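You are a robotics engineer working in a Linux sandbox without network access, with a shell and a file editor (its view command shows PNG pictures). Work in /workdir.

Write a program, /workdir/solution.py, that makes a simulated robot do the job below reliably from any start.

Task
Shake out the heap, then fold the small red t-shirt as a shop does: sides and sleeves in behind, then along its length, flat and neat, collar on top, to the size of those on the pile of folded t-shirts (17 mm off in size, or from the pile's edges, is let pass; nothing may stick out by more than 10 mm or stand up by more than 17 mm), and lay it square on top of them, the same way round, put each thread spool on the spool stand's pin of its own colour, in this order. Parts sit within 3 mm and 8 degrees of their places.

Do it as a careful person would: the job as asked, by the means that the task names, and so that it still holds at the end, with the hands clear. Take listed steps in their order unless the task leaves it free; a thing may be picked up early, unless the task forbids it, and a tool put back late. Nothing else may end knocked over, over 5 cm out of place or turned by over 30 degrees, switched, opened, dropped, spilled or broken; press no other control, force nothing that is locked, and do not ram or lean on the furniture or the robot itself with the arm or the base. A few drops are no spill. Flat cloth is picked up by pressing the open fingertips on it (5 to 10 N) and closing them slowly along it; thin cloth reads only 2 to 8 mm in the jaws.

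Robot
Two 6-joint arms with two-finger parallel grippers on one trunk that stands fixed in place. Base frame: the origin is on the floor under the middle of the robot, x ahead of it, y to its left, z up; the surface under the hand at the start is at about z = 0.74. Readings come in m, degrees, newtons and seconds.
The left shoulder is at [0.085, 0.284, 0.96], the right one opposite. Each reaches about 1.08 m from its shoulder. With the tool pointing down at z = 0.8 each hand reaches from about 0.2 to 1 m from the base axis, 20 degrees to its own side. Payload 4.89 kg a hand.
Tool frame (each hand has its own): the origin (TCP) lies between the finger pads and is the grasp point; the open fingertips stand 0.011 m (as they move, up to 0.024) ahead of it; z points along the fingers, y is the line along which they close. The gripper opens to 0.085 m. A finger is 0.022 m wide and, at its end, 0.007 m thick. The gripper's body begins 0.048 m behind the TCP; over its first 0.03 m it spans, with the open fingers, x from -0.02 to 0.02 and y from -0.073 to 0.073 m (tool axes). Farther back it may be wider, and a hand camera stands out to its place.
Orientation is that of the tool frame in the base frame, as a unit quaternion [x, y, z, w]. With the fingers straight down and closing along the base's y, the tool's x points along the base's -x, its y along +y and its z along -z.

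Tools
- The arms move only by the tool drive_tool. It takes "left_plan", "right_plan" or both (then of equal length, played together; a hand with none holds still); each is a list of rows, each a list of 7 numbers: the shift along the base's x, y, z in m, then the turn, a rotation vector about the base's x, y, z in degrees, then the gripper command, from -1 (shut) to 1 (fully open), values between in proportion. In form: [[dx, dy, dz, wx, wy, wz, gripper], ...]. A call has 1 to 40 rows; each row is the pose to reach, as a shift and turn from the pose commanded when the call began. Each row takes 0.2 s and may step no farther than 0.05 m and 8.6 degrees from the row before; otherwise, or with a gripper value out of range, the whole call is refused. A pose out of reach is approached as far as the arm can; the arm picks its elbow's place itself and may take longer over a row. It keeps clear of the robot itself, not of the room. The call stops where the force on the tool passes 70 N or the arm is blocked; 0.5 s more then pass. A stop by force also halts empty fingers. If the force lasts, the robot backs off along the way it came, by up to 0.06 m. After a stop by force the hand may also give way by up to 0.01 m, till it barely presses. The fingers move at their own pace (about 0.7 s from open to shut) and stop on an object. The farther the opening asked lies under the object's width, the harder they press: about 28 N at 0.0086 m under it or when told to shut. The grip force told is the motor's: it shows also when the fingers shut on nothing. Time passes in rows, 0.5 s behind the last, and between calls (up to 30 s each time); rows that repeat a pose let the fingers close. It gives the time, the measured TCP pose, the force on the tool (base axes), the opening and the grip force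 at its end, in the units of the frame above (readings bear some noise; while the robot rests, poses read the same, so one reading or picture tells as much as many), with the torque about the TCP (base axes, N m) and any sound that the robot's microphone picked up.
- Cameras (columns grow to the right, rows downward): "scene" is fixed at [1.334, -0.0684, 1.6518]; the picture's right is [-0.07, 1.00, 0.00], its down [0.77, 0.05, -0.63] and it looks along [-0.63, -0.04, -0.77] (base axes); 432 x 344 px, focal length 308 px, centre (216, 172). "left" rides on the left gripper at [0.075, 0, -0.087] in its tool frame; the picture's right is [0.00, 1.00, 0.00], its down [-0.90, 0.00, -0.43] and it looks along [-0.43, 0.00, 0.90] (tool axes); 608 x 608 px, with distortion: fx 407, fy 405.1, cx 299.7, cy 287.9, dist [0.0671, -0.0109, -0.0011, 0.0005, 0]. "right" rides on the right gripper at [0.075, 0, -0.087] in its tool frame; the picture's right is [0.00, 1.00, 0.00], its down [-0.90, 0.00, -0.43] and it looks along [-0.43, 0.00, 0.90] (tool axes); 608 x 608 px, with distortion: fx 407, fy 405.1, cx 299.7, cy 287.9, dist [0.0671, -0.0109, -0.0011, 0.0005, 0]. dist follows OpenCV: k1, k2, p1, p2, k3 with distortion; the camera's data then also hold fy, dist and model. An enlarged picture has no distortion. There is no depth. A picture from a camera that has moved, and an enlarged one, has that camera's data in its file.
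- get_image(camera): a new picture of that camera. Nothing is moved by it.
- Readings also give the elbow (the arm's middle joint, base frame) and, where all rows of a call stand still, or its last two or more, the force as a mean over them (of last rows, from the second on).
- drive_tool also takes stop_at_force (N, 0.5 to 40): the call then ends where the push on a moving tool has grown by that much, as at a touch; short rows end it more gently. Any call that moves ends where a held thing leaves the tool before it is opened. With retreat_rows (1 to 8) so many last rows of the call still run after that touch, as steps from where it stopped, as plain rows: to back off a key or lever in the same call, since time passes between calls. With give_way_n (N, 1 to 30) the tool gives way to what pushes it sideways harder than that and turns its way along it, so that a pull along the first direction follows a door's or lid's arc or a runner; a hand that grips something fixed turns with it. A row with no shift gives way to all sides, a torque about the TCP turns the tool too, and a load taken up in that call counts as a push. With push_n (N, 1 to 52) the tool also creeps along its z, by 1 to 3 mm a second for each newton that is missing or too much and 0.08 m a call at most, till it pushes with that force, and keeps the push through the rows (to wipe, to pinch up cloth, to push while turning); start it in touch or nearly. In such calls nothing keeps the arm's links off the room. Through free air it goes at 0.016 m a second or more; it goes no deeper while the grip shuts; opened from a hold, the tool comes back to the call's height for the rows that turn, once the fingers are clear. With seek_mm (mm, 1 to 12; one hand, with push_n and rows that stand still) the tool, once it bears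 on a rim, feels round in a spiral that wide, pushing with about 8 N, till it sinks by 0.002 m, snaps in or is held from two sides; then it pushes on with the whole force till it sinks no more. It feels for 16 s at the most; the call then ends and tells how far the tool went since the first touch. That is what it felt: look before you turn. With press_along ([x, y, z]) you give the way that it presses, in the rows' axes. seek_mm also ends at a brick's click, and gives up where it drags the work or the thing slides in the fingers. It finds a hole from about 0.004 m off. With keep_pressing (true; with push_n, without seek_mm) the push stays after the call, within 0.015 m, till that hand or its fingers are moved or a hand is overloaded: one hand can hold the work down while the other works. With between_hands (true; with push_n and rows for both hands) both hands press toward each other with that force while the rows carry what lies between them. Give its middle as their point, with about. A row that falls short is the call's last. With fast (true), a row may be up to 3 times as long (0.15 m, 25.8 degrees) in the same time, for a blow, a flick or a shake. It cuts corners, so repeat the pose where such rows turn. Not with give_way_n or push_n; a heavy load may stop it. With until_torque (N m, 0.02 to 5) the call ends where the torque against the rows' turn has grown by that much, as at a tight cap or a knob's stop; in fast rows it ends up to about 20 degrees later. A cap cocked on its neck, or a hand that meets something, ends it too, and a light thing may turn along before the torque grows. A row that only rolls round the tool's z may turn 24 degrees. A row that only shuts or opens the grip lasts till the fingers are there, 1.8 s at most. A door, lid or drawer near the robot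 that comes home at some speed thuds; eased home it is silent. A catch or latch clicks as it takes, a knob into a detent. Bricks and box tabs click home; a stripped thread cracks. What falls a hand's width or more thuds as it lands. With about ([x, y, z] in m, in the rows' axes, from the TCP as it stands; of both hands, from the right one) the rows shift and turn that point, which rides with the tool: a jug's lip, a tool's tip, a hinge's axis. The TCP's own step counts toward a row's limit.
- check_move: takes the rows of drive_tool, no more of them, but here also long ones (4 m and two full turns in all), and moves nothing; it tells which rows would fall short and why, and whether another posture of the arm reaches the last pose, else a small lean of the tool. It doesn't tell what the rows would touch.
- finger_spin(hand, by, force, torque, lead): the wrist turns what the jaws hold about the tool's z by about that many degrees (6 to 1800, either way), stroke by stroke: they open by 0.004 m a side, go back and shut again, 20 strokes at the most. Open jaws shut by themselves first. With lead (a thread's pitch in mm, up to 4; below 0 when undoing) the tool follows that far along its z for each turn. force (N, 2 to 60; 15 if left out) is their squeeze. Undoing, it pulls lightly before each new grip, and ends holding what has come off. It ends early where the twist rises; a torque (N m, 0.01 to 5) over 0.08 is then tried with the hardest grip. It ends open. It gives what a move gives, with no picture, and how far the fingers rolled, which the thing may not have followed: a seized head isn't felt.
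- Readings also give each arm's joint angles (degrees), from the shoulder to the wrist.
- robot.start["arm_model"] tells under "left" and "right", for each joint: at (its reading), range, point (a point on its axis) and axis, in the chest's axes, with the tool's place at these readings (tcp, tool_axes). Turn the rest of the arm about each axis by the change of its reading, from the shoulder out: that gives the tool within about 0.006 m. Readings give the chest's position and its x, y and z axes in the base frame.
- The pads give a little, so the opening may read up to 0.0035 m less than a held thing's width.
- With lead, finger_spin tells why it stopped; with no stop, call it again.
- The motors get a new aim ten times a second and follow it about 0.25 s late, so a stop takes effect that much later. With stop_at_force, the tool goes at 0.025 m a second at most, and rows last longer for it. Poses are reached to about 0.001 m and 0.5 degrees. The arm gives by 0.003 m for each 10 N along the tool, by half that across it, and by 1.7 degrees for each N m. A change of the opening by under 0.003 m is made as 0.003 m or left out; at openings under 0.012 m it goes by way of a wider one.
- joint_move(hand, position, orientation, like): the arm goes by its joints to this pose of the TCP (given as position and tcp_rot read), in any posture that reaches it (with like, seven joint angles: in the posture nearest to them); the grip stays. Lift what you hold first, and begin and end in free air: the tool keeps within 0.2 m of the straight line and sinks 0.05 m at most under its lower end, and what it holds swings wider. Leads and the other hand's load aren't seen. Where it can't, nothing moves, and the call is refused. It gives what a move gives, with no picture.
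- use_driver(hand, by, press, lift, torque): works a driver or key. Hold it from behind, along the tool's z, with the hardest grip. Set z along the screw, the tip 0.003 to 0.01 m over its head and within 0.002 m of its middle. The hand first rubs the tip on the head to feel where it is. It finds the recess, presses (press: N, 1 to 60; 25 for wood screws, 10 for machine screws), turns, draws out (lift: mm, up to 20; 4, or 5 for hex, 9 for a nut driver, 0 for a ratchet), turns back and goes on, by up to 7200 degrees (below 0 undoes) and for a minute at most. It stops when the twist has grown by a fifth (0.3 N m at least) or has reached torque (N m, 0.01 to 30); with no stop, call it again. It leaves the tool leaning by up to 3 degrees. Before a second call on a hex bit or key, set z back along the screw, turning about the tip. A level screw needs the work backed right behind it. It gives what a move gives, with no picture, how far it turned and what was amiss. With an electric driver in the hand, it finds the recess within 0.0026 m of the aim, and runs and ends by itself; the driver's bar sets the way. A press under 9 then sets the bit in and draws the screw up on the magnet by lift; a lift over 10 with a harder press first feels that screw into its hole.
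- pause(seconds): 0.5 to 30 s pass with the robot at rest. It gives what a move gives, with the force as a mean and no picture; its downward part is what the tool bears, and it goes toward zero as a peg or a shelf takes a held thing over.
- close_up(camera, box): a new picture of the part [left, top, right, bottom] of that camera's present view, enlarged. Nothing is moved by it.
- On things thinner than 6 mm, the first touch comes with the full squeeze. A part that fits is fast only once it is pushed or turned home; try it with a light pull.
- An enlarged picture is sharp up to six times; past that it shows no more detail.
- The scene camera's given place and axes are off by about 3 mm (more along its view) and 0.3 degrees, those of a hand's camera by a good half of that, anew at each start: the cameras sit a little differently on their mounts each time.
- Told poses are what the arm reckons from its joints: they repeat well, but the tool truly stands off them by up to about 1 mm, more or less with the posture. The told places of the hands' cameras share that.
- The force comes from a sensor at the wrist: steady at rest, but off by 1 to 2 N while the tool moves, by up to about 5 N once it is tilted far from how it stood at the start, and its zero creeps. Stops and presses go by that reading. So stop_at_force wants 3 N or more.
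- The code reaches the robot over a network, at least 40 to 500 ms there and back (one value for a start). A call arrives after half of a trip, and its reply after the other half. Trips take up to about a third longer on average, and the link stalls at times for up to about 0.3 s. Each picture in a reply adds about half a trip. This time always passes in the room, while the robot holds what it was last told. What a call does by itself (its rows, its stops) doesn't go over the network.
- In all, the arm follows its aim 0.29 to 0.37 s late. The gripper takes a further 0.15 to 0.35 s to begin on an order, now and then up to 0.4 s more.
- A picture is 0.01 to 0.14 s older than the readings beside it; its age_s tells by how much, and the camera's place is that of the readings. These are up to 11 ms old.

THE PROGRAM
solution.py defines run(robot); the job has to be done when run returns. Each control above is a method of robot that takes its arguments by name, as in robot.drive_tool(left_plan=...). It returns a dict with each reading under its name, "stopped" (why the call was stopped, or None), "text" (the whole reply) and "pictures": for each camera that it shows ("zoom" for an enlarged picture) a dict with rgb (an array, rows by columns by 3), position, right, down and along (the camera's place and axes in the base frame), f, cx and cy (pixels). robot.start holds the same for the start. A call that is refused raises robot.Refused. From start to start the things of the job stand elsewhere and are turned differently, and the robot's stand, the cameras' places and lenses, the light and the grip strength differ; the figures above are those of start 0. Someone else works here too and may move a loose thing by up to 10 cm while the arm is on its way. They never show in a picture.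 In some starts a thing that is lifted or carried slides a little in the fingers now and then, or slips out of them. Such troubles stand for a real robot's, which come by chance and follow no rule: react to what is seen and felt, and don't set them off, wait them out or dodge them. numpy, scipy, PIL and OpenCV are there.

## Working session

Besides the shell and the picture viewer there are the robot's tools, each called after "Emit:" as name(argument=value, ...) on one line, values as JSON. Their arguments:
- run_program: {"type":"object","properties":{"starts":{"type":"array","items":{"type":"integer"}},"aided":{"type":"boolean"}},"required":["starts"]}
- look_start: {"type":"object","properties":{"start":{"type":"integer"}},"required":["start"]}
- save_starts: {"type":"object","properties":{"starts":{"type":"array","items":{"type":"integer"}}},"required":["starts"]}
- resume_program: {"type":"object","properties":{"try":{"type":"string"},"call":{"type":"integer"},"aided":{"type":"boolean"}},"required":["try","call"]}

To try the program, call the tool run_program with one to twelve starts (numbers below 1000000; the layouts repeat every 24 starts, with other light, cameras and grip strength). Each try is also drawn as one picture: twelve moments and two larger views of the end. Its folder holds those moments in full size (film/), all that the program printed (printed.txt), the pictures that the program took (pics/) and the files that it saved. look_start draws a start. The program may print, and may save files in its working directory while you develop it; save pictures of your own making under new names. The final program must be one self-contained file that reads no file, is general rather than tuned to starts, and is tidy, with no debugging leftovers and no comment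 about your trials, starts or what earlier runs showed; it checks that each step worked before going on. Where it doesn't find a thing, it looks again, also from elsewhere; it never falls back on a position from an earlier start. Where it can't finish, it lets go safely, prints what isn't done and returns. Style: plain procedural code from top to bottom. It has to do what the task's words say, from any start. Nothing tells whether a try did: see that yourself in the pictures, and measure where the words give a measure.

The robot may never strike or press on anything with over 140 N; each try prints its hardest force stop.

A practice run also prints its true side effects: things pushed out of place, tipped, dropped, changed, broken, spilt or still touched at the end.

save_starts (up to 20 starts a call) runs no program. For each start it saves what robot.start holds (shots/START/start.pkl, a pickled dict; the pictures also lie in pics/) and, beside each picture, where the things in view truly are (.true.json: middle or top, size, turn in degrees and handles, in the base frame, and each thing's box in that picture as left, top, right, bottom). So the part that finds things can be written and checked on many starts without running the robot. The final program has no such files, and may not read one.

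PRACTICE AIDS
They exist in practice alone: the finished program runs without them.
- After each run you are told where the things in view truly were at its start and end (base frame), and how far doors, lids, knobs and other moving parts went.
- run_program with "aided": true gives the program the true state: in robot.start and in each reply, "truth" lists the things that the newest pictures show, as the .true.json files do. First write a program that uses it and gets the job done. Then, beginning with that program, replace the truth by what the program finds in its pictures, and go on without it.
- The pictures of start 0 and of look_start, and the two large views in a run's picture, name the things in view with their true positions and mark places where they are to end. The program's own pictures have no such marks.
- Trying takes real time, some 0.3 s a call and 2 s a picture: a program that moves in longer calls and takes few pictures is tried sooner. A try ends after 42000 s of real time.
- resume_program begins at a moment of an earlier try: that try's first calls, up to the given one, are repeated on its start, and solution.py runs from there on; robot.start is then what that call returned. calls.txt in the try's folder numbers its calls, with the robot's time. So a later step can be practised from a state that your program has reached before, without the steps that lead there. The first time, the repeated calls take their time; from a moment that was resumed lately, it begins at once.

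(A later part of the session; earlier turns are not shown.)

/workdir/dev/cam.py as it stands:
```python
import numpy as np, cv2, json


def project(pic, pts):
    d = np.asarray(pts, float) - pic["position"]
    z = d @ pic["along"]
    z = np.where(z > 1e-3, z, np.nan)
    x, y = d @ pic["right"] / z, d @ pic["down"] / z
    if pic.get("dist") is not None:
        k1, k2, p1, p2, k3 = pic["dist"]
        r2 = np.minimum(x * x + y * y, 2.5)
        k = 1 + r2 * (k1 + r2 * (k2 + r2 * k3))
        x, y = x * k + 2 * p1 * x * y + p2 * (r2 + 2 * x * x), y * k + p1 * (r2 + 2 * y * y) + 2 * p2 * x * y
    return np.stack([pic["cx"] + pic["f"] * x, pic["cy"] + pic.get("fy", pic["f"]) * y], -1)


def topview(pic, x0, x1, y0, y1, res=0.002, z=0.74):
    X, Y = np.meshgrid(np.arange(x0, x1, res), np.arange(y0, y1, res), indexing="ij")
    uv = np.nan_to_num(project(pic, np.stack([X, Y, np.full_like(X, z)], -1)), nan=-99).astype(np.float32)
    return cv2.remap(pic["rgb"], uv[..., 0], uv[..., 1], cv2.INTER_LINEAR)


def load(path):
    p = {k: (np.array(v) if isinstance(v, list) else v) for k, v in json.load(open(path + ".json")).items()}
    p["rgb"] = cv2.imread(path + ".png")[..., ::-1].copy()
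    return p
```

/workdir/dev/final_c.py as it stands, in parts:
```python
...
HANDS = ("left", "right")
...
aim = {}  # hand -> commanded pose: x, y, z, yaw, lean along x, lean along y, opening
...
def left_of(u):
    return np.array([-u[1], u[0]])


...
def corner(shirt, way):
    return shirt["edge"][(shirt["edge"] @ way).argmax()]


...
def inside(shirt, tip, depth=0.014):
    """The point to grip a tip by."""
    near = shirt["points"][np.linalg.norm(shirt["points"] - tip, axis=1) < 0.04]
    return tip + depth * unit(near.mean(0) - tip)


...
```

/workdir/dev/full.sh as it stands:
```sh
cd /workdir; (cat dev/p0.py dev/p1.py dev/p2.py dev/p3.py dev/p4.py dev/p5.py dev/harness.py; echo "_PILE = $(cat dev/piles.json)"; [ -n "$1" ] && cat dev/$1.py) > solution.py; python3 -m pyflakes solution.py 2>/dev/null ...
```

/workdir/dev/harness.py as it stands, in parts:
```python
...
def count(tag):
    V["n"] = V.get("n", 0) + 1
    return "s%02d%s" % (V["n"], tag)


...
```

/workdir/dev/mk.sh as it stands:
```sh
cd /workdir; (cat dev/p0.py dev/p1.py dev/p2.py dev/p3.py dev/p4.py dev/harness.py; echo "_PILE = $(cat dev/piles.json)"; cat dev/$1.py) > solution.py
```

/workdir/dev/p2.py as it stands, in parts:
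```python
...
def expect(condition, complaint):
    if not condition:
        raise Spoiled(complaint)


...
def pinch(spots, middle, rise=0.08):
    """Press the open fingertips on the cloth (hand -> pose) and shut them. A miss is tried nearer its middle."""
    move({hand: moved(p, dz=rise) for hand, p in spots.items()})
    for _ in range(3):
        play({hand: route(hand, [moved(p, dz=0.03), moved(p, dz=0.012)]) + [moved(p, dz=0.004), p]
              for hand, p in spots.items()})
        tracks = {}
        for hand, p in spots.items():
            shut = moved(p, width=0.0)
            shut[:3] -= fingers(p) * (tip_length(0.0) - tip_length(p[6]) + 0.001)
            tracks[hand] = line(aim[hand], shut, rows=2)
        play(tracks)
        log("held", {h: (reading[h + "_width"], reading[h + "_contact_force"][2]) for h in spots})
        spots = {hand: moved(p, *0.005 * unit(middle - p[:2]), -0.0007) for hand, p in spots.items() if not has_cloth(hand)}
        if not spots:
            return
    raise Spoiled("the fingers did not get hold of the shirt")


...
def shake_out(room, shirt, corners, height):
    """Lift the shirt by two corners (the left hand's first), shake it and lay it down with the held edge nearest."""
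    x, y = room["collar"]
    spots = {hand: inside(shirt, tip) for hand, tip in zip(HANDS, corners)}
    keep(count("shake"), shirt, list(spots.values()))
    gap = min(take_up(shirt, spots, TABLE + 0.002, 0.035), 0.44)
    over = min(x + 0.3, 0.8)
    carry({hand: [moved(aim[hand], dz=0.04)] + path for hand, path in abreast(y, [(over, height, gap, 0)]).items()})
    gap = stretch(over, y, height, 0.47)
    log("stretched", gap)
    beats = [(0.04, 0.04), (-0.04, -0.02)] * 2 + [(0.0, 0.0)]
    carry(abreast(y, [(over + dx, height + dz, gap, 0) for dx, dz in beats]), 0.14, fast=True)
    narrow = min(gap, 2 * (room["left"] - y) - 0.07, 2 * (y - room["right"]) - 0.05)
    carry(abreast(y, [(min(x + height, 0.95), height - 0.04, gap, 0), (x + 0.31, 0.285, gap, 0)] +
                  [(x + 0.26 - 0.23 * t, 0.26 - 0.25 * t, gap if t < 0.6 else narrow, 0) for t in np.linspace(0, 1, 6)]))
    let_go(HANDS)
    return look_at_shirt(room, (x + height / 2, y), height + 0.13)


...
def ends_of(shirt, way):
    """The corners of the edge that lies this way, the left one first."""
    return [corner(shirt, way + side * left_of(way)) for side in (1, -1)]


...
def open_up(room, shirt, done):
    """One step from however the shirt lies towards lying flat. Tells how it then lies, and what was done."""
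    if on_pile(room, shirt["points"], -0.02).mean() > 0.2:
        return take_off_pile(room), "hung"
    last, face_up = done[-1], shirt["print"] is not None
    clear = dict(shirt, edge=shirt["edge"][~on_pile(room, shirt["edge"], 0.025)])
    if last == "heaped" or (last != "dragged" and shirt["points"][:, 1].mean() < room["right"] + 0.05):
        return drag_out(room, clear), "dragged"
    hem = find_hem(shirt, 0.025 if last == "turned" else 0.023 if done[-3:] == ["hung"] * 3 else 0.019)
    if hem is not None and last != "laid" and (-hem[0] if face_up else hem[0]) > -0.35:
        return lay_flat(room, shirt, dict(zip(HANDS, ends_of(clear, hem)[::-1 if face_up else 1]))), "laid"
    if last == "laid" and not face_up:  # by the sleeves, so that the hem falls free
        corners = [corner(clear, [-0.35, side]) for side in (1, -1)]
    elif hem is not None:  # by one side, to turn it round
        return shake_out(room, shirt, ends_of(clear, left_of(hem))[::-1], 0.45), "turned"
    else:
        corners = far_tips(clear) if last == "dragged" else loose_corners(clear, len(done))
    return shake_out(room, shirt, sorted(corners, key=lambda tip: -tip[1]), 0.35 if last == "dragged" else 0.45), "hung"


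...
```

```bash
cd /workdir && cat dev/p1.py; ls dev; ls; cat dev/exp.py 2>/dev/null | head -60
```

```text
# ---------------------------------------------------------------- the table and what is on it

def find_table():
    """Outline of the table top, and rough places of the heap and the pile, from the scene camera."""
    view = top_view(picture("scene"), (0.75, 0.0), np.array([0.65, 1.1]), TABLE, 0.004, hand=False)
    top = largest(table_mask(view), view, 0.012)
    if area(top, view) < 0.2:
        return None
    rows, columns = (np.flatnonzero(top.sum(axis) > share * top.sum(axis).max()) for axis, share in ((1, 0.3), (0, 0.25)))
    low, high = view["xy"][rows[0], columns[0]], view["xy"][rows[-1], columns[-1]]
    on_table = np.all((view["xy"] > low) & (view["xy"] < high), -1)
    heap = largest(red_mask(view) & on_table, view, 0.016)
    pile = largest(yellow_mask(view) & on_table, view, 0.03)
    if area(heap, view) < 0.004 or area(pile, view) < 0.015:
        return None
    eye = view["pic"]["position"]
    lowered = lambda xy, height: xy + (eye[:2] - xy) * height / (eye[2] - TABLE)
    return {"low": low, "high": high, "heap": lowered(view["xy"][heap].mean(0), 0.04),
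            "pile": lowered(view["xy"][pile].mean(0), 0.04)}


def straight(points):
    """Middle and direction of the line that most of the points lie on."""
    vx, vy, x, y = cv2.fitLine(points.astype(np.float32), cv2.DIST_L1, 0, 1e-4, 1e-4).ravel()
    return np.array([x, y], float), np.array([vx, vy], float)


def left_of(u):
    return np.array([-u[1], u[0]])


def block(edge, u):
    """The box round the outline of a folded shirt whose long sides run roughly along u."""
    for _ in range(3):
        a, b = edge @ u, edge @ left_of(u)
        flank = np.abs(a - (a.max() + a.min()) / 2) < 0.33 * np.ptp(a)
        ways = [straight(edge[flank & (side * (b - b[flank].mean()) > 0)])[1] for side in (1, -1)]
        u = unit(sum(way * np.sign(way @ u) for way in ways))
    axes = np.array([u, left_of(u)])
    low, high = (edge @ axes.T).min(0), (edge @ axes.T).max(0)
    return {"centre": (low + high) / 2 @ axes, "u": u, "v": left_of(u), "length": high[0] - low[0], "width": high[1] - low[1]}


def see_pile(pic, centre):
    """The box round the pile's top shirt, with u pointing to its collar, or None."""
    view = top_view(pic, centre, 0.24, PILE - 0.007)
    mask = largest(yellow_mask(view), view, 0.006)
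    if area(mask, view) < 0.02:
        return None
    edge = outline(mask, view)
    _, size, turn = cv2.minAreaRect(edge.astype(np.float32))
    pile = block(edge, along(turn + 90 * (size[1] > size[0])))
    pile["whole"] = area(mask, view) > 0.89 * pile["length"] * pile["width"]
    middle = edge[np.abs((edge - pile["centre"]) @ pile["v"]) < 0.01]
    if ((middle.max(0) + middle.min(0)) / 2 - pile["centre"]) @ pile["u"] > 0:  # the neck's notch shortens its end
        pile["u"], pile["v"] = -pile["u"], -pile["v"]
    return pile


def see_lane(pic, centre):
    """The table's near edge (x) and the free lane between the things to the right and left (y), or None."""
    view = top_view(pic, centre, np.array([0.3, 0.45]), TABLE, 0.002)
    ground = largest(table_mask(view), view, 0.004)
    if area(ground, view) < 0.08:
        return None
    x, y = view["xy"][..., 0], view["xy"][..., 1]
    near = np.median([x[column, 0].min() for column in ground.T if column.sum() > 100]) - 0.008
    things = ~table_mask(view) & view["seen"] & (x > near + 0.025) & (x < near + 0.42)
    things = y[cv2.morphologyEx(things.astype(np.uint8), cv2.MORPH_OPEN, disc(2)) > 0]
    bounds = np.sort([centre[1] - 0.35, centre[1] + 0.35, *things[np.abs(things - centre[1]) < 0.35]])
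    widest = np.diff(bounds).argmax()
    return near, bounds[widest], bounds[widest + 1] - 0.008


def survey():
    """Find the table, the heap, the pile and the free lane beside it, where the shirt is to be folded."""
    room = find_table()
    if room is None:
        move({hand: pose((0.4, 0.5 * SIDE[hand]), 1.15) for hand in HANDS})
        room = find_table()
    if room is None:
        raise Stuck("the table with the heap and the pile is not to be seen")
    centre = np.array([room["low"][0] + 0.16, room["pile"][1] + 0.37])
    room["rest"] = {"left": pose((0.45, max(centre[1] + 0.42, 0.25)), 1.05),
                    "right": pose((0.45, min(room["pile"][1], -0.35)), 1.1)}
    move({"left": room["rest"]["left"]})
    lane = see_lane(look("right", centre, 0.56), centre) or see_lane(look("right", centre + [0.05, 0], 0.5), centre)
    if lane is None or lane[2] - lane[1] < 0.36:
        raise Stuck("there is no free place on the table to fold the shirt")
    room["near"], room["right"], room["left"] = lane
    room["collar"] = np.array([max(room["near"] + (0.037 if room["near"] < 0.5 else 0.027), 0.345),
                               min((room["right"] + room["left"]) / 2, room["left"] - 0.25)])
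    calibrate("right", room["pile"], 0.46, lambda pic: (see_pile(pic, room["pile"]) or {}).get("centre"))
    look_at_pile(room)
    return room


def look_at_pile(room):
    for height in (0.44, 0.52, 0.56):
        pile = see_pile(look("right", room["pile"], height), room["pile"])
        if pile:
            settled = np.linalg.norm(pile["centre"] - room["pile"]) < 0.04
            room["pile"], room["stack"] = pile["centre"], pile
            if settled and (pile["whole"] or height > 0.55):
                return
    raise Stuck("the pile of folded shirts is not to be seen")


def see_shirt(pic, centre, room, z):
    """The red shirt's patch and outline on the level plane at z, or None."""
    view = top_view(pic, centre, 0.36, z)
    x, y = view["xy"][..., 0], view["xy"][..., 1]
    on_table = (x > room["near"] - 0.002) & (x < room["near"] + 0.69) & (y > room["low"][1] - 0.02)
    red = red_mask(view)
    mask = largest(red & on_table, view, 0.002)
    if area(mask, view) < 0.008:
        return None
    view.update(mask=mask, edge=outline(mask, view), points=view["xy"][mask], area=area(mask, view))
    view["whole"] = not (cv2.dilate(mask.astype(np.uint8), disc(4)).astype(bool) & ~view["seen"]).any()
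    view["print"] = see_print(view, largest(mask & ~red, view, 0.002))
    return view


def see_print(view, patch):
    """The way from the print to the hem (its yellow band lies nearest to that), or None if it doesn't show."""
    band = patch & yellow_mask(view)
    if area(patch, view) < 0.003 or area(band, view) < 0.001:
        return None
    points = view["xy"][patch]
    across = np.linalg.eigh(np.cov(points.T))[1][:, 0]
    return across * np.sign(across @ (view["xy"][band].mean(0) - points.mean(0)))


def look_at_shirt(room, centre, height=0.56, z=TABLE + 0.003):
    """The shirt from above; where it isn't seen whole, from a better place."""
    shirt, centre = None, np.asarray(centre, float)
    for elsewhere in (room["collar"] + [0.25, 0], room["heap"], room["pile"], centre):
        move({"left": room["rest"]["left"], "right": viewing("right", centre, height)})
        seen = see_shirt(picture("right"), centre, room, z)
        if seen and (seen["whole"] or shirt):
            return seen
        shirt = seen or shirt
        centre = (seen["edge"].min(0) + seen["edge"].max(0)) / 2 - [0.03, 0] if seen else elsewhere
        height = 0.56
    if shirt is None:
        raise Stuck("the red shirt is not to be seen")
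    return shirt


def corner(shirt, way):
    return shirt["edge"][(shirt["edge"] @ way).argmax()]


def far_tips(shirt):
    """Two tips that lie far apart, the left one first. Of rivals for the other, the one farther ahead is taken."""
    hull = cv2.convexHull(shirt["edge"].astype(np.float32))[:, 0].astype(float)
    gaps = np.linalg.norm(hull[:, None] - hull[None], axis=-1)
    left = max(np.unravel_index(gaps.argmax(), gaps.shape), key=lambda k: hull[k, 1])
    return [hull[left], hull[(gaps[left] + 0.5 * hull[:, 0]).argmax()]]


def inside(shirt, tip, depth=0.014):
    """The point to grip a tip by."""
    near = shirt["points"][np.linalg.norm(shirt["points"] - tip, axis=1) < 0.04]
    return tip + depth * unit(near.mean(0) - tip)


def measure(shirt):
    """Axes (u towards the hem, v to the left) and landmarks of a shirt that lies with its collar nearest."""
    edge, u = shirt["edge"], np.array([1.0, 0.0])
    for _ in range(3):
        a, b = edge @ u, edge @ left_of(u)
        body = (a > a.max() - 0.45 * np.ptp(a)) & (a < a.max() - 0.12 * np.ptp(a))
        sides = {hand: straight(edge[body & (SIDE[hand] * (b - b[body].mean()) > 0)]) for hand in HANDS}
        u = unit(sum(way * np.sign(way @ u) for _, way in sides.values()))
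    v, a = left_of(u), edge @ u
    middle = (sides["left"][0] + sides["right"][0]) / 2
    upper = edge[a < a.min() + 0.5 * np.ptp(a)]
    hem = {hand: edge[(edge @ (u + SIDE[hand] * v)).argmax()] for hand in HANDS}
    end = edge[(a > a.max() - 0.05) & (edge @ v < hem["left"] @ v - 0.02) & (edge @ v > hem["right"] @ v + 0.02)]
    across = straight(end)[1] if len(end) > 40 else v
    return {"u": u, "v": v, "across": across * np.sign(across @ v), "collar": middle + u * (a.min() - middle @ u),
            "length": np.ptp(a), "width": (sides["left"][0] - sides["right"][0]) @ v, "hem": hem,
            "cuff": {hand: upper[(upper @ (SIDE[hand] * v - 0.2 * u)).argmax()] for hand in HANDS}}


def side_point(shirt, shape, side, distance):
    """The point of the left (1) or right (-1) edge at this distance from the collar."""
    edge = shirt["edge"][np.abs((shirt["edge"] - shape["collar"]) @ shape["u"] - distance) < 0.004]
    return edge[(side * edge @ shape["v"]).argmax()]
base.py
cam.py
clear.py
e1.py
e10.py
e11.py
e11_body.py
e12.py
e2.py
e3.py
e4.py
e5.py
e6.py
e7.py
e8.py
e9.py
endstate.py
exp.py
fake.py
fake2.py
final_a.py
final_b.py
final_c.py
force.py
full.sh
grid.py
harness.py
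helpers.py
judge.py
mk.sh
mont.py
old10_p2.py
old2_p1.py
old2_p2.py
old3_p1.py
old3_p2.py
old4_p1.py
old4_p2.py
old5_p0.py
old5_p1.py
old5_p2.py
old6_p2.py
old7_p2.py
old8_p2.py
old9_p2.py
old_p1.py
old_p2.py
p0.py
p1.py
p2.py
p3.py
p4.py
p5.py
piles.json
quick.py
res.sh
rooms.txt
rs.py
seq.py
sheet.py
stages.py
strip.py
sum.sh
t1.py
t10.py
t11.py
t12.py
t13.py
t14.py
t15.py
t16.py
t17.py
t18.py
t19.py
t2.py
t3.py
t30.py
t31.py
t32.py
t33.py
t34.py
t35.py
t36.py
t37.py
t4.py
t5.py
t6.py
t7.py
t8.py
t9.py
var.sh
dev
pics
runs
shots
solution.py
start0
view

V.update(steps=8, attempts=1)
put_spools = lambda room: None
fold_up = stack_up = lambda room, shirt: None
_lay_flat = lay_flat
def lay_flat(room, shirt, corners):
    shirt = _lay_flat(room, shirt, corners)
    hem = find_hem(shirt, 0.019)
    if not V.get("forced") and hem is not None:
        V["forced"] = True
        shirt = shake_out(room, shirt, ends_of(shirt, left_of(hem))[::-1], 0.45)
        keep(count("Fturned"), shirt)
        hem = find_hem(shirt, 0.025)
        log("VARIANT", hem is not None)
        if hem is not None:
            shirt = _lay_flat(room, shirt, dict(zip(HANDS, ends_of(shirt, hem)[::-1])))
    return shirt
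```

```bash
cd /workdir && cp dev/p2.py dev/old11_p2.py && python3 - <<'E'
s=open('dev/p2.py').read()
def rep(a,b):
    global s
    assert s.count(a)==1,a
    s=s.replace(a,b)
rep('''        return shake_out(room, shirt, ends_of(clear, left_of(hem))[::-1], 0.45), "turned"
''','''        corners = [corner(clear, left_of(hem) + share * hem) for share in (1, -2.5)]
        if "heaped" not in done[-4:]:
            return shake_out(room, shirt, corners, 0.45), "turned"
''')
open('/tmp/p2_try.py','w').write(s)
E
cat dev/t37.py; ls runs | tail -30; grep -h "SPOILED\|STEPS\|VARIANT" runs/031_*/printed.txt | cut -c1-220
```

```text
import glob,cv2,numpy as np,sys,re
sys.path[:0]=['/workdir/dev','/workdir']; sys.dont_write_bytecode=True
import solution as S
from clear import clearance
g=vars(S)
for h in S.HANDS: S.base[h]=np.array([0.06,0.42*S.SIDE[h],0.96])
B={v:k for k,v in S._B.items()}
def test(n,L,R,rise,yaws=None):
    near=B[n][0]/1000-0.225; lo,hi=S._COR[n]; c=np.array([max(near+(0.037 if near<0.5 else 0.027),0.345),min((lo+hi)/2,hi-0.25)])
    sp={'left':c+L,'right':c+R}; v=sp['left']-sp['right']
    try: G={h:S.reaching(h,sp[h],0.742,S.wrap(S.bearing(v)-90)-90*S.SIDE[h],0.035) for h in S.HANDS}
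    except S.Spoiled: return 'out'
    a={'left':S.pose((0.45,max(c[1]+0.42,0.25)),1.05),'right':S.viewing('right',c+[0.18,0],0.56)}
    up=S.abreast(c[1],[(min(c[0]+0.3,0.8),0.45,min(np.linalg.norm(v),0.44),0)])
    W=[a,{h:S.moved(G[h],dz=rise) for h in G},G,{h:S.moved(G[h],dz=0.04) for h in G},{h:up[h][0] for h in G}]
    m=[min(clearance(g,*(p[h]+(q[h]-p[h])*t for h in S.HANDS))[0] for t in np.linspace(0,1,12)) for p,q in zip(W,W[1:])]
    return '%4d %4d %4d'%(m[0]*1e3,m[2]*1e3,m[3]*1e3)
for n in (2,9,16,13,3,20,1,7,12):
    print(n,'|'.join(test(n,np.array(L),np.array(R),r) for L,R,r in (((.43,.15),(.09,.2),.14),((.43,.15),(.05,.13),.14),((.43,.15),(.025,.08),.14),((.43,.15),(.025,.08),.08),((.09,.2),(.43,.15),.14),((.31,.21),(.05,.18),.14),((.28,-.24),(.04,-.18),.14))))
028_start110
028_start111
028_start76
028_start85
029_start104
029_start110
029_start111
029_start113
029_start116
029_start119
029_start121
029_start123
030_start134
030_start135
030_start136
030_start137
030_start138
030_start139
030_start140
030_start141
030_start142
030_start143
030_start144
030_start145
031_start13
031_start16
031_start2
031_start20
031_start3
031_start9
```

```bash
cd /workdir && python3 - <<'E'
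s=open('dev/p2.py').read()
def rep(a,b):
    global s
    assert s.count(a)==1,a
    s=s.replace(a,b)
rep('''    elif hem is not None:  # by one side, to turn it round
        return shake_out(room, shirt, ends_of(clear, left_of(hem))[::-1], 0.45), "turned"
''','''    elif hem is not None:  # by the hem and the shoulder of one side, to turn it round
        return shake_out(room, shirt, [corner(clear, left_of(hem) + share * hem) for share in (1, -2.5)], 0.45), "turned"
''')
rep('''              for hand, p in spots.items()})
        tracks = {}
''','''              for hand, p in spots.items()})
        expect(all(np.linalg.norm(aim[hand][:3] - p[:3]) < 0.04 for hand, p in spots.items()), "a hand did not get to the shirt")
        tracks = {}
''')
rep('''    spots = {hand: inside(shirt, tip) for hand, tip in zip(HANDS, corners)}
''','''    spots = {hand: inside(shirt, tip, 0.014 + np.clip(tip[1] - room["left"] + 0.012, 0, 0.02)) for hand, tip in zip(HANDS, corners)}
''')
open('dev/p2.py','w').write(s)
s=open('dev/exp.py').read()
s=s.replace("ends_of(shirt, left_of(hem))[::-1]","[corner(shirt, left_of(hem) + share * hem) for share in (1, -2.5)]")
open('dev/exp.py','w').write(s)
E
sh dev/full.sh && python3 dev/fake2.py 9 | tail -5; ls runs/031_start13 | head -30; cat runs/031_start13/printed.txt | cut -c1-200 | head -40; cat dev/harness.py | head -80
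```

```text
Done.
9 ok 399.8 ["SPOILED the shirt lies off the pile's ed"]
calls.txt
film
film.png
k_s01dragged.png
k_s02shake.png
k_s03hung.png
k_s04hem.png
k_s05shake.png
k_s06heaped.png
k_s07dragged.png
k_s08shake.png
k_s09hung.png
k_s10shake.png
k_s11hung.png
k_s12shake.png
k_s13hung.png
k_s14shake.png
k_s15turned.png
log.txt
pics
printed.txt
solution.py
Not done: the red shirt folded on the pile, the spools on their pins (the shirt could not be spread out).


# ======================= development harness
import time as _time
V = {}
_B = {(705,290,994):0,(605,190,898):1,(505,390,798):2,(755,340,1033):3,(605,240,877):4,(505,390,797):5,(655,240,943):6,(505,290,772):7,(705,290,1026):8,(555,140,846):9,(605,340,926):10,(705,340,1000):11,(655,240,983):12,(655,390,929):13,(605,290,919):14,(705,290,1020):15,(705,290,1001):16,(505,390,778):17,(655,240,974):18,(655,240,946):19,(455,40,741):20,(655,340,980):21,(655,340,971):22,(505,390,815):23}


_COR = {0: [-0.345, 0.155], 1: [-0.405, 0.055], 2: [-0.245, 0.305], 3: [-0.275, 0.195], 4: [-0.375, 0.115], 5: [-0.215, 0.245], 6: [-0.345, 0.115], 7: [-0.315, 0.145], 8: [-0.285, 0.145], 9: [-0.455, -0.005], 10: [-0.245, 0.195], 11: [-0.305, 0.205], 12: [-0.385, 0.105], 13: [-0.165, 0.305], 14: [-0.345, 0.155], 15: [-0.325, 0.155], 16: [-0.295, 0.155], 17: [-0.245, 0.255], 18: [-0.365, 0.155], 19: [-0.365, 0.115], 20: [-0.555, -0.085], 21: [-0.285, 0.205], 22: [-0.285, 0.255], 23: [-0.205, 0.245]}


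def log(*words):
    with open("log.txt", "a") as f:
        print(*words, file=f)


class Spy:
    def __init__(s, r):
        s.r, s.start, s.Refused, s.n, s.truth = r, r.start, r.Refused, 0, r.start.get("truth")

    def __getattr__(s, name):
        def call(**kw):
            t0 = _time.time()
            out = getattr(s.r, name)(**kw)
            s.n += 1
            msg = "#%d %s t=%s real=%.0f" % (s.n, name, out.get("time_s"), _time.time() - t0)
            if name == "drive_tool":
                msg += " rows=%d" % len(kw.get("left_plan") or kw.get("right_plan"))
                for h in HANDS:
                    if h + "_plan" in kw:
                        msg += " %s%s w=%.4f F=%s" % (h[0], out[h + "_position"], out[h + "_width"], out[h + "_contact_force"])
                extra = [l for l in out["text"].split("\n") if not l.startswith(("left_", "right_", "chest", "time_s", "left joints", "right joints"))]
                msg += " " + " ".join(extra)[:300]
            else:
                msg += " " + str(kw)[:80]
                if name not in ("get_image", "close_up"):
                    msg += " -> " + " ".join(l for l in out["text"].split("\n") if not l.startswith(("left_", "right_", "chest", "time_s")))[:600] + " keys " + str(list(out) if name == "check_move" else "")
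            if name == "get_image" and out.get("truth"):
                s.truth = out["truth"]
                for x in out["truth"]:
                    if "red t-" in x["name"]:
                        msg += "\n   TRUTH own %s neck %s open %s top %s corners %s" % (x["own_corners"], x["neck"], x["lies_open"], x["top_z"], x["corners"])
            log(msg)
            return out
        return call


def layout(r):
    t = r.start.get("truth")
    if not t:
        return None
    try:
        b = [x for x in t if "board" in x["name"]][0]["centre"]
        c = [x for x in t if "red t-" in x["name"]][0]["centre"]
    except IndexError:
        return None
    return _B.get((round(b[0] * 1000), round(b[1] * 1000), round(c[0] * 1000)))


def true_shirt():
    return [x for x in robot.truth if "red t-" in x["name"]][0]


def peek(tag, centre, half=0.3):
    pic = robot.start["pictures"]["scene"]
    c = np.array(centre, float)
    uv = project(pic, c)
    r = half * pic["f"] / ((c - pic["position"]) @ pic["along"])
    box = [max(0, uv[0] - r), max(0, uv[1] - 0.8 * r), min(432, uv[0] + r), min(344, uv[1] + 0.8 * r)]
    try:
        z = robot.close_up(camera="scene", box=[int(b) for b in box])["pictures"]["zoom"]
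        cv2.imwrite("k_%s.png" % tag, z["rgb"][..., ::-1])
    except robot.Refused as e:
        log("peek refused", e)


def count(tag):
    V["n"] = V.get("n", 0) + 1
    return "s%02d%s" % (V["n"], tag)
```

```bash
cd /workdir && sed -i 's/V.update(steps=8, attempts=1)/V.update(steps=6, attempts=1)/' dev/exp.py && sh dev/full.sh exp
```

```text
(no output)
```

Emit:
run_program(starts=[2,3,7,12,13,16], aided=true)

```text
start 2: the program ran to its end; ended at 197 s after 85 calls; force stops 0; side effects: none; picture: runs/032_start2/film.png
truly, at the start (base frame, m): small red t-shirt middle [0.798, -0.351, 0.772], its own corners (two of the hem, then the upper outer ends) [[0.724, -0.322, 0.741], [0.794, -0.345, 0.741], [0.803, -0.461, 0.741], [0.78, -0.258, 0.741]], the middle of its top edge [0.866, -0.406, 0.745], 20% lying open; red thread spool middle [0.346, 0.407, 0.767], turned -92.0 degrees; orange thread spool middle [0.477, 0.334, 0.767], turned 90.0 degrees; yellow thread spool middle [0.423, 0.446, 0.767], turned 90.0 degrees; green thread spool middle [0.311, 0.328, 0.752], turned -89.0 degrees; blue thread spool middle [0.345, 0.495, 0.752], turned 12.0 degrees; purple thread spool middle [0.477, 0.446, 0.767], turned 90.0 degrees; black thread spool middle [0.455, 0.378, 0.767], turned 111.0 degrees; spool stand middle [0.597, 0.39, 0.77], turned -90.0 degrees; grey sewing board middle [0.505, 0.39, 0.744], turned -90.0 degrees
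truly, at the end (base frame, m): small red t-shirt middle [0.545, 0.009, 0.745], its own corners (two of the hem, then the upper outer ends) [[0.763, 0.169, 0.751], [0.774, -0.143, 0.744], [0.437, -0.171, 0.747], [0.412, 0.198, 0.745]], the middle of its top edge [0.346, 0.001, 0.742], 93% lying open; red thread spool middle [0.346, 0.407, 0.767], turned -92.0 degrees; orange thread spool middle [0.477, 0.334, 0.767], turned 90.0 degrees; yellow thread spool middle [0.423, 0.446, 0.767], turned 90.0 degrees; green thread spool middle [0.311, 0.328, 0.752], turned -89.0 degrees; blue thread spool middle [0.345, 0.495, 0.752], turned 12.0 degrees; purple thread spool middle [0.477, 0.446, 0.767], turned 90.0 degrees; black thread spool middle [0.455, 0.378, 0.767], turned 111.0 degrees; grey sewing board middle [0.505, 0.39, 0.744], turned -90.0 degrees; spool stand middle [0.597, 0.39, 0.77], turned -90.0 degrees; folded t-shirt middle [0.492, -0.361, 0.771], turned -95.0 degrees; folded t-shirt middle [0.502, -0.363, 0.75], turned -98.0 degrees
Not done: the red shirt folded on the pile, the spools on their pins (the shirt could not be spread out).

start 3: the program ran to its end; ended at 210 s after 83 calls; force stops 0; side effects: none; picture: runs/032_start3/film.png
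truly, at the start (base frame, m): small red t-shirt middle [1.033, -0.452, 0.772], its own corners (two of the hem, then the upper outer ends) [[0.956, -0.433, 0.741], [1.027, -0.447, 0.741], [1.051, -0.561, 0.741], [1.003, -0.362, 0.741]], the middle of its top edge [1.106, -0.498, 0.745], 20% lying open; red thread spool middle [0.618, 0.34, 0.767], turned 90.0 degrees; orange thread spool middle [0.7, 0.211, 0.758], turned -24.0 degrees; yellow thread spool middle [0.687, 0.417, 0.767], turned -72.0 degrees; green thread spool middle [0.578, 0.25, 0.758], turned -122.0 degrees; blue thread spool middle [0.618, 0.396, 0.767], turned 90.0 degrees; purple thread spool middle [0.727, 0.396, 0.767], turned 90.0 degrees; black thread spool middle [0.673, 0.34, 0.767], turned 90.0 degrees; grey sewing board middle [0.755, 0.34, 0.744], turned -90.0 degrees; spool stand middle [0.847, 0.34, 0.77], turned -90.0 degrees; folded t-shirt middle [0.771, -0.403, 0.771], turned -81.0 degrees; folded t-shirt middle [0.782, -0.391, 0.75], turned -83.0 degrees
truly, at the end (base frame, m): small red t-shirt middle [0.735, -0.076, 0.745], its own corners (two of the hem, then the upper outer ends) [[0.542, 0.104, 0.76], [0.782, 0.156, 0.742], [0.908, -0.111, 0.741], [0.589, -0.233, 0.756]], the middle of its top edge [0.785, -0.261, 0.742], 89% lying open; red thread spool middle [0.618, 0.34, 0.767], turned 90.0 degrees; orange thread spool middle [0.7, 0.211, 0.758], turned -24.0 degrees; yellow thread spool middle [0.687, 0.417, 0.767], turned -72.0 degrees; green thread spool middle [0.578, 0.25, 0.758], turned -122.0 degrees; blue thread spool middle [0.618, 0.396, 0.767], turned 90.0 degrees; purple thread spool middle [0.727, 0.396, 0.767], turned 90.0 degrees; black thread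 spool middle [0.673, 0.34, 0.767], turned 90.0 degrees; grey sewing board middle [0.755, 0.34, 0.744], turned -90.0 degrees
Not done: the red shirt folded on the pile, the spools on their pins (the shirt could not be spread out).

start 7: the program ran to its end; ended at 208 s after 87 calls; force stops 0; side effects: none; picture: runs/032_start7/film.png
truly, at the start (base frame, m): small red t-shirt middle [0.772, -0.478, 0.772], its own corners (two of the hem, then the upper outer ends) [[0.693, -0.472, 0.741], [0.766, -0.474, 0.741], [0.808, -0.583, 0.741], [0.728, -0.395, 0.741]], the middle of its top edge [0.852, -0.512, 0.745], 21% lying open; red thread spool middle [0.385, 0.273, 0.767], turned -91.0 degrees; orange thread spool middle [0.554, 0.161, 0.758], turned -13.0 degrees; yellow thread spool middle [0.423, 0.346, 0.767], turned 90.0 degrees; green thread spool middle [0.377, 0.17, 0.752], turned -173.0 degrees; blue thread spool middle [0.346, 0.346, 0.767], turned -46.0 degrees; purple thread spool middle [0.477, 0.405, 0.752], turned 3.0 degrees; black thread spool middle [0.439, 0.275, 0.767], turned 169.0 degrees; spool stand middle [0.597, 0.29, 0.77], turned -90.0 degrees; grey sewing board middle [0.505, 0.29, 0.744], turned -90.0 degrees
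truly, at the end (base frame, m): small red t-shirt middle [0.539, -0.111, 0.745], its own corners (two of the hem, then the upper outer ends) [[0.609, 0.119, 0.742], [0.36, 0.076, 0.742], [0.358, -0.269, 0.746], [0.776, -0.146, 0.757]], the middle of its top edge [0.59, -0.301, 0.742], 91% lying open; red thread spool middle [0.385, 0.273, 0.767], turned -91.0 degrees; orange thread spool middle [0.554, 0.161, 0.758], turned -13.0 degrees; yellow thread spool middle [0.423, 0.346, 0.767], turned 90.0 degrees; green thread spool middle [0.377, 0.17, 0.752], turned -173.0 degrees; blue thread spool middle [0.346, 0.346, 0.767], turned -46.0 degrees; purple thread spool middle [0.477, 0.405, 0.752], turned 3.0 degrees; black thread spool middle [0.439, 0.275, 0.767], turned 169.0 degrees; grey sewing board middle [0.505, 0.29, 0.744], turned -90.0 degrees; folded t-shirt middle [0.45, -0.45, 0.771], turned -108.0 degrees; spool stand middle [0.597, 0.29, 0.77], turned -90.0 degrees; folded t-shirt middle [0.459, -0.448, 0.75], turned -111.0 degrees
Not done: the red shirt folded on the pile, the spools on their pins (the shirt could not be spread out).

start 12: the program ran to its end; ended at 219 s after 83 calls; force stops 0; side effects: none; picture: runs/032_start12/film.png
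truly, at the start (base frame, m): small red t-shirt middle [0.983, -0.452, 0.772], its own corners (two of the hem, then the upper outer ends) [[0.905, -0.466, 0.741], [0.976, -0.45, 0.741], [1.043, -0.545, 0.741], [0.92, -0.382, 0.741]], the middle of its top edge [1.069, -0.466, 0.745], 21% lying open; red thread spool middle [0.518, 0.24, 0.767], turned 90.0 degrees; orange thread spool middle [0.63, 0.123, 0.752], turned -171.0 degrees; yellow thread spool middle [0.573, 0.296, 0.767], turned 90.0 degrees; green thread spool middle [0.489, 0.128, 0.752], turned 162.0 degrees; blue thread spool middle [0.518, 0.296, 0.767], turned 90.0 degrees; purple thread spool middle [0.613, 0.359, 0.752], turned -172.0 degrees; black thread spool middle [0.573, 0.24, 0.767], turned 90.0 degrees; grey sewing board middle [0.655, 0.24, 0.744], turned -90.0 degrees; spool stand middle [0.747, 0.24, 0.77], turned -90.0 degrees; folded t-shirt middle [0.627, -0.501, 0.771], turned -96.0 degrees; folded t-shirt middle [0.637, -0.504, 0.75], turned -98.0 degrees
truly, at the end (base frame, m): small red t-shirt middle [0.698, -0.158, 0.749], its own corners (two of the hem, then the upper outer ends) [[0.522, -0.236, 0.76], [0.515, -0.096, 0.748], [0.843, 0.012, 0.741], [0.731, -0.252, 0.741]], the middle of its top edge [0.89, -0.182, 0.745], 69% lying open; red thread spool middle [0.518, 0.24, 0.767], turned 90.0 degrees; orange thread spool middle [0.63, 0.123, 0.752], turned -171.0 degrees; yellow thread spool middle [0.573, 0.296, 0.767], turned 90.0 degrees; green thread spool middle [0.489, 0.128, 0.752], turned 162.0 degrees; blue thread spool middle [0.518, 0.296, 0.767], turned 90.0 degrees; purple thread spool middle [0.613, 0.359, 0.752], turned -172.0 degrees; black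 thread spool middle [0.573, 0.24, 0.767], turned 90.0 degrees; grey sewing board middle [0.655, 0.24, 0.744], turned -90.0 degrees; folded t-shirt middle [0.627, -0.501, 0.771], turned -96.0 degrees; folded t-shirt middle [0.637, -0.504, 0.75], turned -98.0 degrees; spool stand middle [0.747, 0.24, 0.77], turned -90.0 degrees
Not done: the red shirt folded on the pile, the spools on their pins (the shirt could not be spread out).

start 13: the program ran to its end; ended at 241 s after 87 calls; force stops 0; side effects: none; picture: runs/032_start13/film.png
truly, at the start (base frame, m): small red t-shirt middle [0.929, -0.276, 0.772], its own corners (two of the hem, then the upper outer ends) [[0.851, -0.262, 0.741], [0.923, -0.271, 0.741], [0.954, -0.384, 0.741], [0.894, -0.189, 0.741]], the middle of its top edge [1.006, -0.318, 0.745], 21% lying open; red thread spool middle [0.528, 0.39, 0.767], turned 23.0 degrees; orange thread spool middle [0.627, 0.334, 0.767], turned 90.0 degrees; yellow thread spool middle [0.588, 0.466, 0.767], turned 94.0 degrees; green thread spool middle [0.518, 0.334, 0.767], turned 90.0 degrees; blue thread spool middle [0.456, 0.467, 0.752], turned 97.0 degrees; purple thread spool middle [0.627, 0.446, 0.767], turned 90.0 degrees; black thread spool middle [0.573, 0.39, 0.767], turned 90.0 degrees; grey sewing board middle [0.655, 0.39, 0.744], turned -90.0 degrees; spool stand middle [0.747, 0.39, 0.77], turned -90.0 degrees; folded t-shirt middle [0.655, -0.317, 0.771], turned -119.0 degrees; folded t-shirt middle [0.663, -0.314, 0.75], turned -122.0 degrees
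truly, at the end (base frame, m): small red t-shirt middle [0.68, 0.034, 0.747], its own corners (two of the hem, then the upper outer ends) [[0.498, -0.048, 0.745], [0.509, 0.173, 0.744], [0.839, 0.227, 0.741], [0.694, -0.099, 0.75]], the middle of its top edge [0.877, -0.027, 0.743], 75% lying open; red thread spool middle [0.528, 0.39, 0.767], turned 23.0 degrees; orange thread spool middle [0.627, 0.334, 0.767], turned 90.0 degrees; yellow thread spool middle [0.588, 0.466, 0.767], turned 94.0 degrees; green thread spool middle [0.518, 0.334, 0.767], turned 90.0 degrees; blue thread spool middle [0.456, 0.467, 0.752], turned 97.0 degrees; purple thread spool middle [0.627, 0.446, 0.767], turned 90.0 degrees; black thread spool middle [0.573, 0.39, 0.767], turned 90.0 degrees; grey sewing board middle [0.655, 0.39, 0.744], turned -90.0 degrees; folded t-shirt middle [0.655, -0.317, 0.771], turned -119.0 degrees; folded t-shirt middle [0.663, -0.314, 0.75], turned -122.0 degrees; spool stand middle [0.747, 0.39, 0.77], turned -90.0 degrees
Not done: the red shirt folded on the pile, the spools on their pins (the shirt could not be spread out).

start 16: the program ran to its end; ended at 215 s after 76 calls; force stops 0; side effects: none; picture: runs/032_start16/film.png
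truly, at the start (base frame, m): small red t-shirt middle [1.001, -0.394, 0.772], its own corners (two of the hem, then the upper outer ends) [[0.93, -0.428, 0.741], [0.994, -0.394, 0.741], [1.084, -0.467, 0.741], [0.921, -0.344, 0.741]], the middle of its top edge [1.087, -0.384, 0.745], 20% lying open; red thread spool middle [0.583, 0.262, 0.767], turned -76.0 degrees; orange thread spool middle [0.689, 0.235, 0.767], turned 177.0 degrees; yellow thread spool middle [0.623, 0.346, 0.767], turned 90.0 degrees; green thread spool middle [0.614, 0.177, 0.752], turned 6.0 degrees; blue thread spool middle [0.511, 0.372, 0.752], turned -79.0 degrees; purple thread spool middle [0.677, 0.346, 0.767], turned 90.0 degrees; black thread spool middle [0.635, 0.257, 0.767], turned -14.0 degrees; grey sewing board middle [0.705, 0.29, 0.744], turned -90.0 degrees; spool stand middle [0.797, 0.29, 0.77], turned -90.0 degrees; folded t-shirt middle [0.646, -0.43, 0.771], turned -106.0 degrees; folded t-shirt middle [0.656, -0.429, 0.75], turned -108.0 degrees
truly, at the end (base frame, m): small red t-shirt middle [0.738, -0.142, 0.749], its own corners (two of the hem, then the upper outer ends) [[0.865, 0.039, 0.752], [0.948, -0.067, 0.742], [0.788, -0.349, 0.748], [0.699, -0.18, 0.741]], the middle of its top edge [0.555, -0.234, 0.742], 57% lying open; red thread spool middle [0.583, 0.262, 0.767], turned -76.0 degrees; orange thread spool middle [0.689, 0.235, 0.767], turned 177.0 degrees; yellow thread spool middle [0.623, 0.346, 0.767], turned 90.0 degrees; green thread spool middle [0.614, 0.177, 0.752], turned 6.0 degrees; blue thread spool middle [0.511, 0.372, 0.752], turned -79.0 degrees; purple thread spool middle [0.677, 0.346, 0.767], turned 90.0 degrees; black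 thread spool middle [0.635, 0.257, 0.767], turned -14.0 degrees; folded t-shirt middle [0.646, -0.43, 0.771], turned -106.0 degrees; folded t-shirt middle [0.656, -0.429, 0.75], turned -108.0 degrees; grey sewing board middle [0.705, 0.29, 0.744], turned -90.0 degrees
Not done: the red shirt folded on the pile, the spools on their pins (the shirt could not be spread out).
```

```bash
cd /workdir; cp dev/final_c.py solution.py; for d in runs/032_*; do echo $d; grep -h "SPOILED\|STEPS\|VARIANT\|would meet" $d/log.txt | cut -c1-260; ls $d | grep k_ | tr '\n' ' '; echo; done; cat dev/seq.py
```

```text
runs/032_start12
VARIANT False
STEPS ['heaped', 'dragged', 'hung', 'laid', 'hung', 'hung', 'hung']
k_s01dragged.png k_s02shake.png k_s03hung.png k_s04hem.png k_s05shake.png k_s06Fturned.png k_s07laid.png k_s08shake.png k_s09hung.png k_s10shake.png k_s11hung.png k_s12shake.png k_s13hung.png 
runs/032_start13
VARIANT False
STEPS ['heaped', 'dragged', 'hung', 'laid', 'hung', 'hung', 'hung']
k_s01dragged.png k_s02shake.png k_s03hung.png k_s04hem.png k_s05shake.png k_s06Fturned.png k_s07laid.png k_s08shake.png k_s09hung.png k_s10shake.png k_s11hung.png k_s12shake.png k_s13hung.png 
runs/032_start16
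VARIANT False
#61 drive_tool t=178.9 real=6 rows=29 l[0.7778, -0.2311, 0.9149] w=0.0384 F=[-1.5, 1.2, 0.0] r[0.5545, -0.2918, 0.9136] w=0.0363 F=[0.0, -0.6, 0.2] left hand out of reach, approached as far as the arm can: row 28 (row 28: the arm would meet the other arm; shor
#62 drive_tool t=180.7 real=2 rows=6 l[0.7818, -0.2369, 0.8962] w=0.0353 F=[-0.4, 1.2, -0.2] r[0.5524, -0.2936, 0.8742] w=0.0363 F=[0.0, -0.3, 0.4] left hand out of reach, approached as far as the arm can: row 1 (row 1: the arm would meet the other arm; short 
SPOILED in spread a hand did not get to the shirt
STEPS ['heaped', 'dragged', 'hung', 'laid', 'hung', 'heaped', 'dragged']
k_s01dragged.png k_s02shake.png k_s03hung.png k_s04hem.png k_s05shake.png k_s06Fturned.png k_s07laid.png k_s08shake.png k_s09hung.png k_s10shake.png k_s11heaped.png k_s12dragged.png 
runs/032_start2
VARIANT True
#51 drive_tool t=116.2 real=4 rows=25 l[0.6068, 0.2383, 0.9314] w=0.0367 F=[0.3, -0.9, -0.9] r[0.4101, 0.156, 0.9547] w=0.0341 F=[0.7, -0.1, 0.3] left hand out of reach, approached as far as the arm can: row 23 (row 23: the arm would meet the other arm; short 
#52 drive_tool t=117.3 real=1 rows=8 l[0.6147, 0.2286, 0.8956] w=0.0295 F=[0.1, -0.4, 1.2] r[0.3979, 0.1666, 0.9054] w=0.0300 F=[0.3, -0.5, 0.1] left hand out of reach, approached as far as the arm can: row 2 (row 2: the arm would meet the other arm; short by 
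SPOILED in spread a hand did not get to the shirt
STEPS ['heaped', 'dragged', 'hung', 'heaped', 'dragged', 'hung', 'laid']
k_s01dragged.png k_s02shake.png k_s03hung.png k_s04hem.png k_s05shake.png k_s06Fturned.png k_s07hem.png k_s08heaped.png k_s09dragged.png k_s10shake.png k_s11hung.png k_s12hem.png k_s13laid.png 
runs/032_start3
VARIANT False
STEPS ['heaped', 'dragged', 'hung', 'laid', 'hung', 'hung', 'hung']
k_s01dragged.png k_s02shake.png k_s03hung.png k_s04hem.png k_s05shake.png k_s06Fturned.png k_s07laid.png k_s08shake.png k_s09hung.png k_s10shake.png k_s11hung.png k_s12shake.png k_s13hung.png 
runs/032_start7
VARIANT False
STEPS ['heaped', 'dragged', 'hung', 'laid', 'hung', 'hung', 'turned']
k_s01dragged.png k_s02shake.png k_s03hung.png k_s04hem.png k_s05shake.png k_s06Fturned.png k_s07laid.png k_s08shake.png k_s09hung.png k_s10shake.png k_s11hung.png k_s12shake.png k_s13turned.png 
import sys,glob; sys.path[:0]=['/workdir/dev','/workdir']; sys.dont_write_bytecode=True
import numpy as np, cv2, solution as S
from cam import load
rows=[]; n=int(sys.argv[2])
for s in sys.argv[3:]:
    fs=[f[:-4] for f in sorted(glob.glob('/workdir/runs/%s_start%s/pics/*_right.png'%(sys.argv[1],s)))][-n:]
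    ims=[]
    for f in fs:
        p=load(f); h=p['position'][2]-0.74
        c=p['position'][:2]+p['along'][:2]/-p['along'][2]*h-[0.21*h-0.03*(h>0.5),0]
        im=cv2.resize(S.top_view(p,c,0.28,0.745,0.001)['rgb'],(215,215),interpolation=cv2.INTER_AREA); cv2.putText(im,s+' '+f[-9:-6],(3,15),0,0.45,(255,255,0),1); ims.append(im[...,::-1])
    rows.append(np.hstack(ims))
cv2.imwrite('/workdir/view/q.png',np.vstack(rows))
```

```bash
cd /workdir && python3 - <<'E'
import cv2,glob,numpy as np
rows=[]
for d in sorted(glob.glob('runs/032_*')):
    fs=sorted(glob.glob(d+'/k_*.png'))
    fs=[f for f in fs if any(k in f for k in ('s04','s05','s06','s08','s09','s10','s11'))][:7]
    ims=[]
    for f in fs:
        im=cv2.resize(cv2.imread(f),(240,240),interpolation=cv2.INTER_AREA); cv2.putText(im,d[-7:]+f.split('k_')[-1][:-4],(3,15),0,0.45,(0,255,255),1); ims.append(im)
    while len(ims)<7: ims.append(np.zeros((240,240,3),np.uint8))
    rows.append(np.hstack(ims))
cv2.imwrite('view/t32a.png',np.vstack(rows))
E
```

```text
(no output)
```

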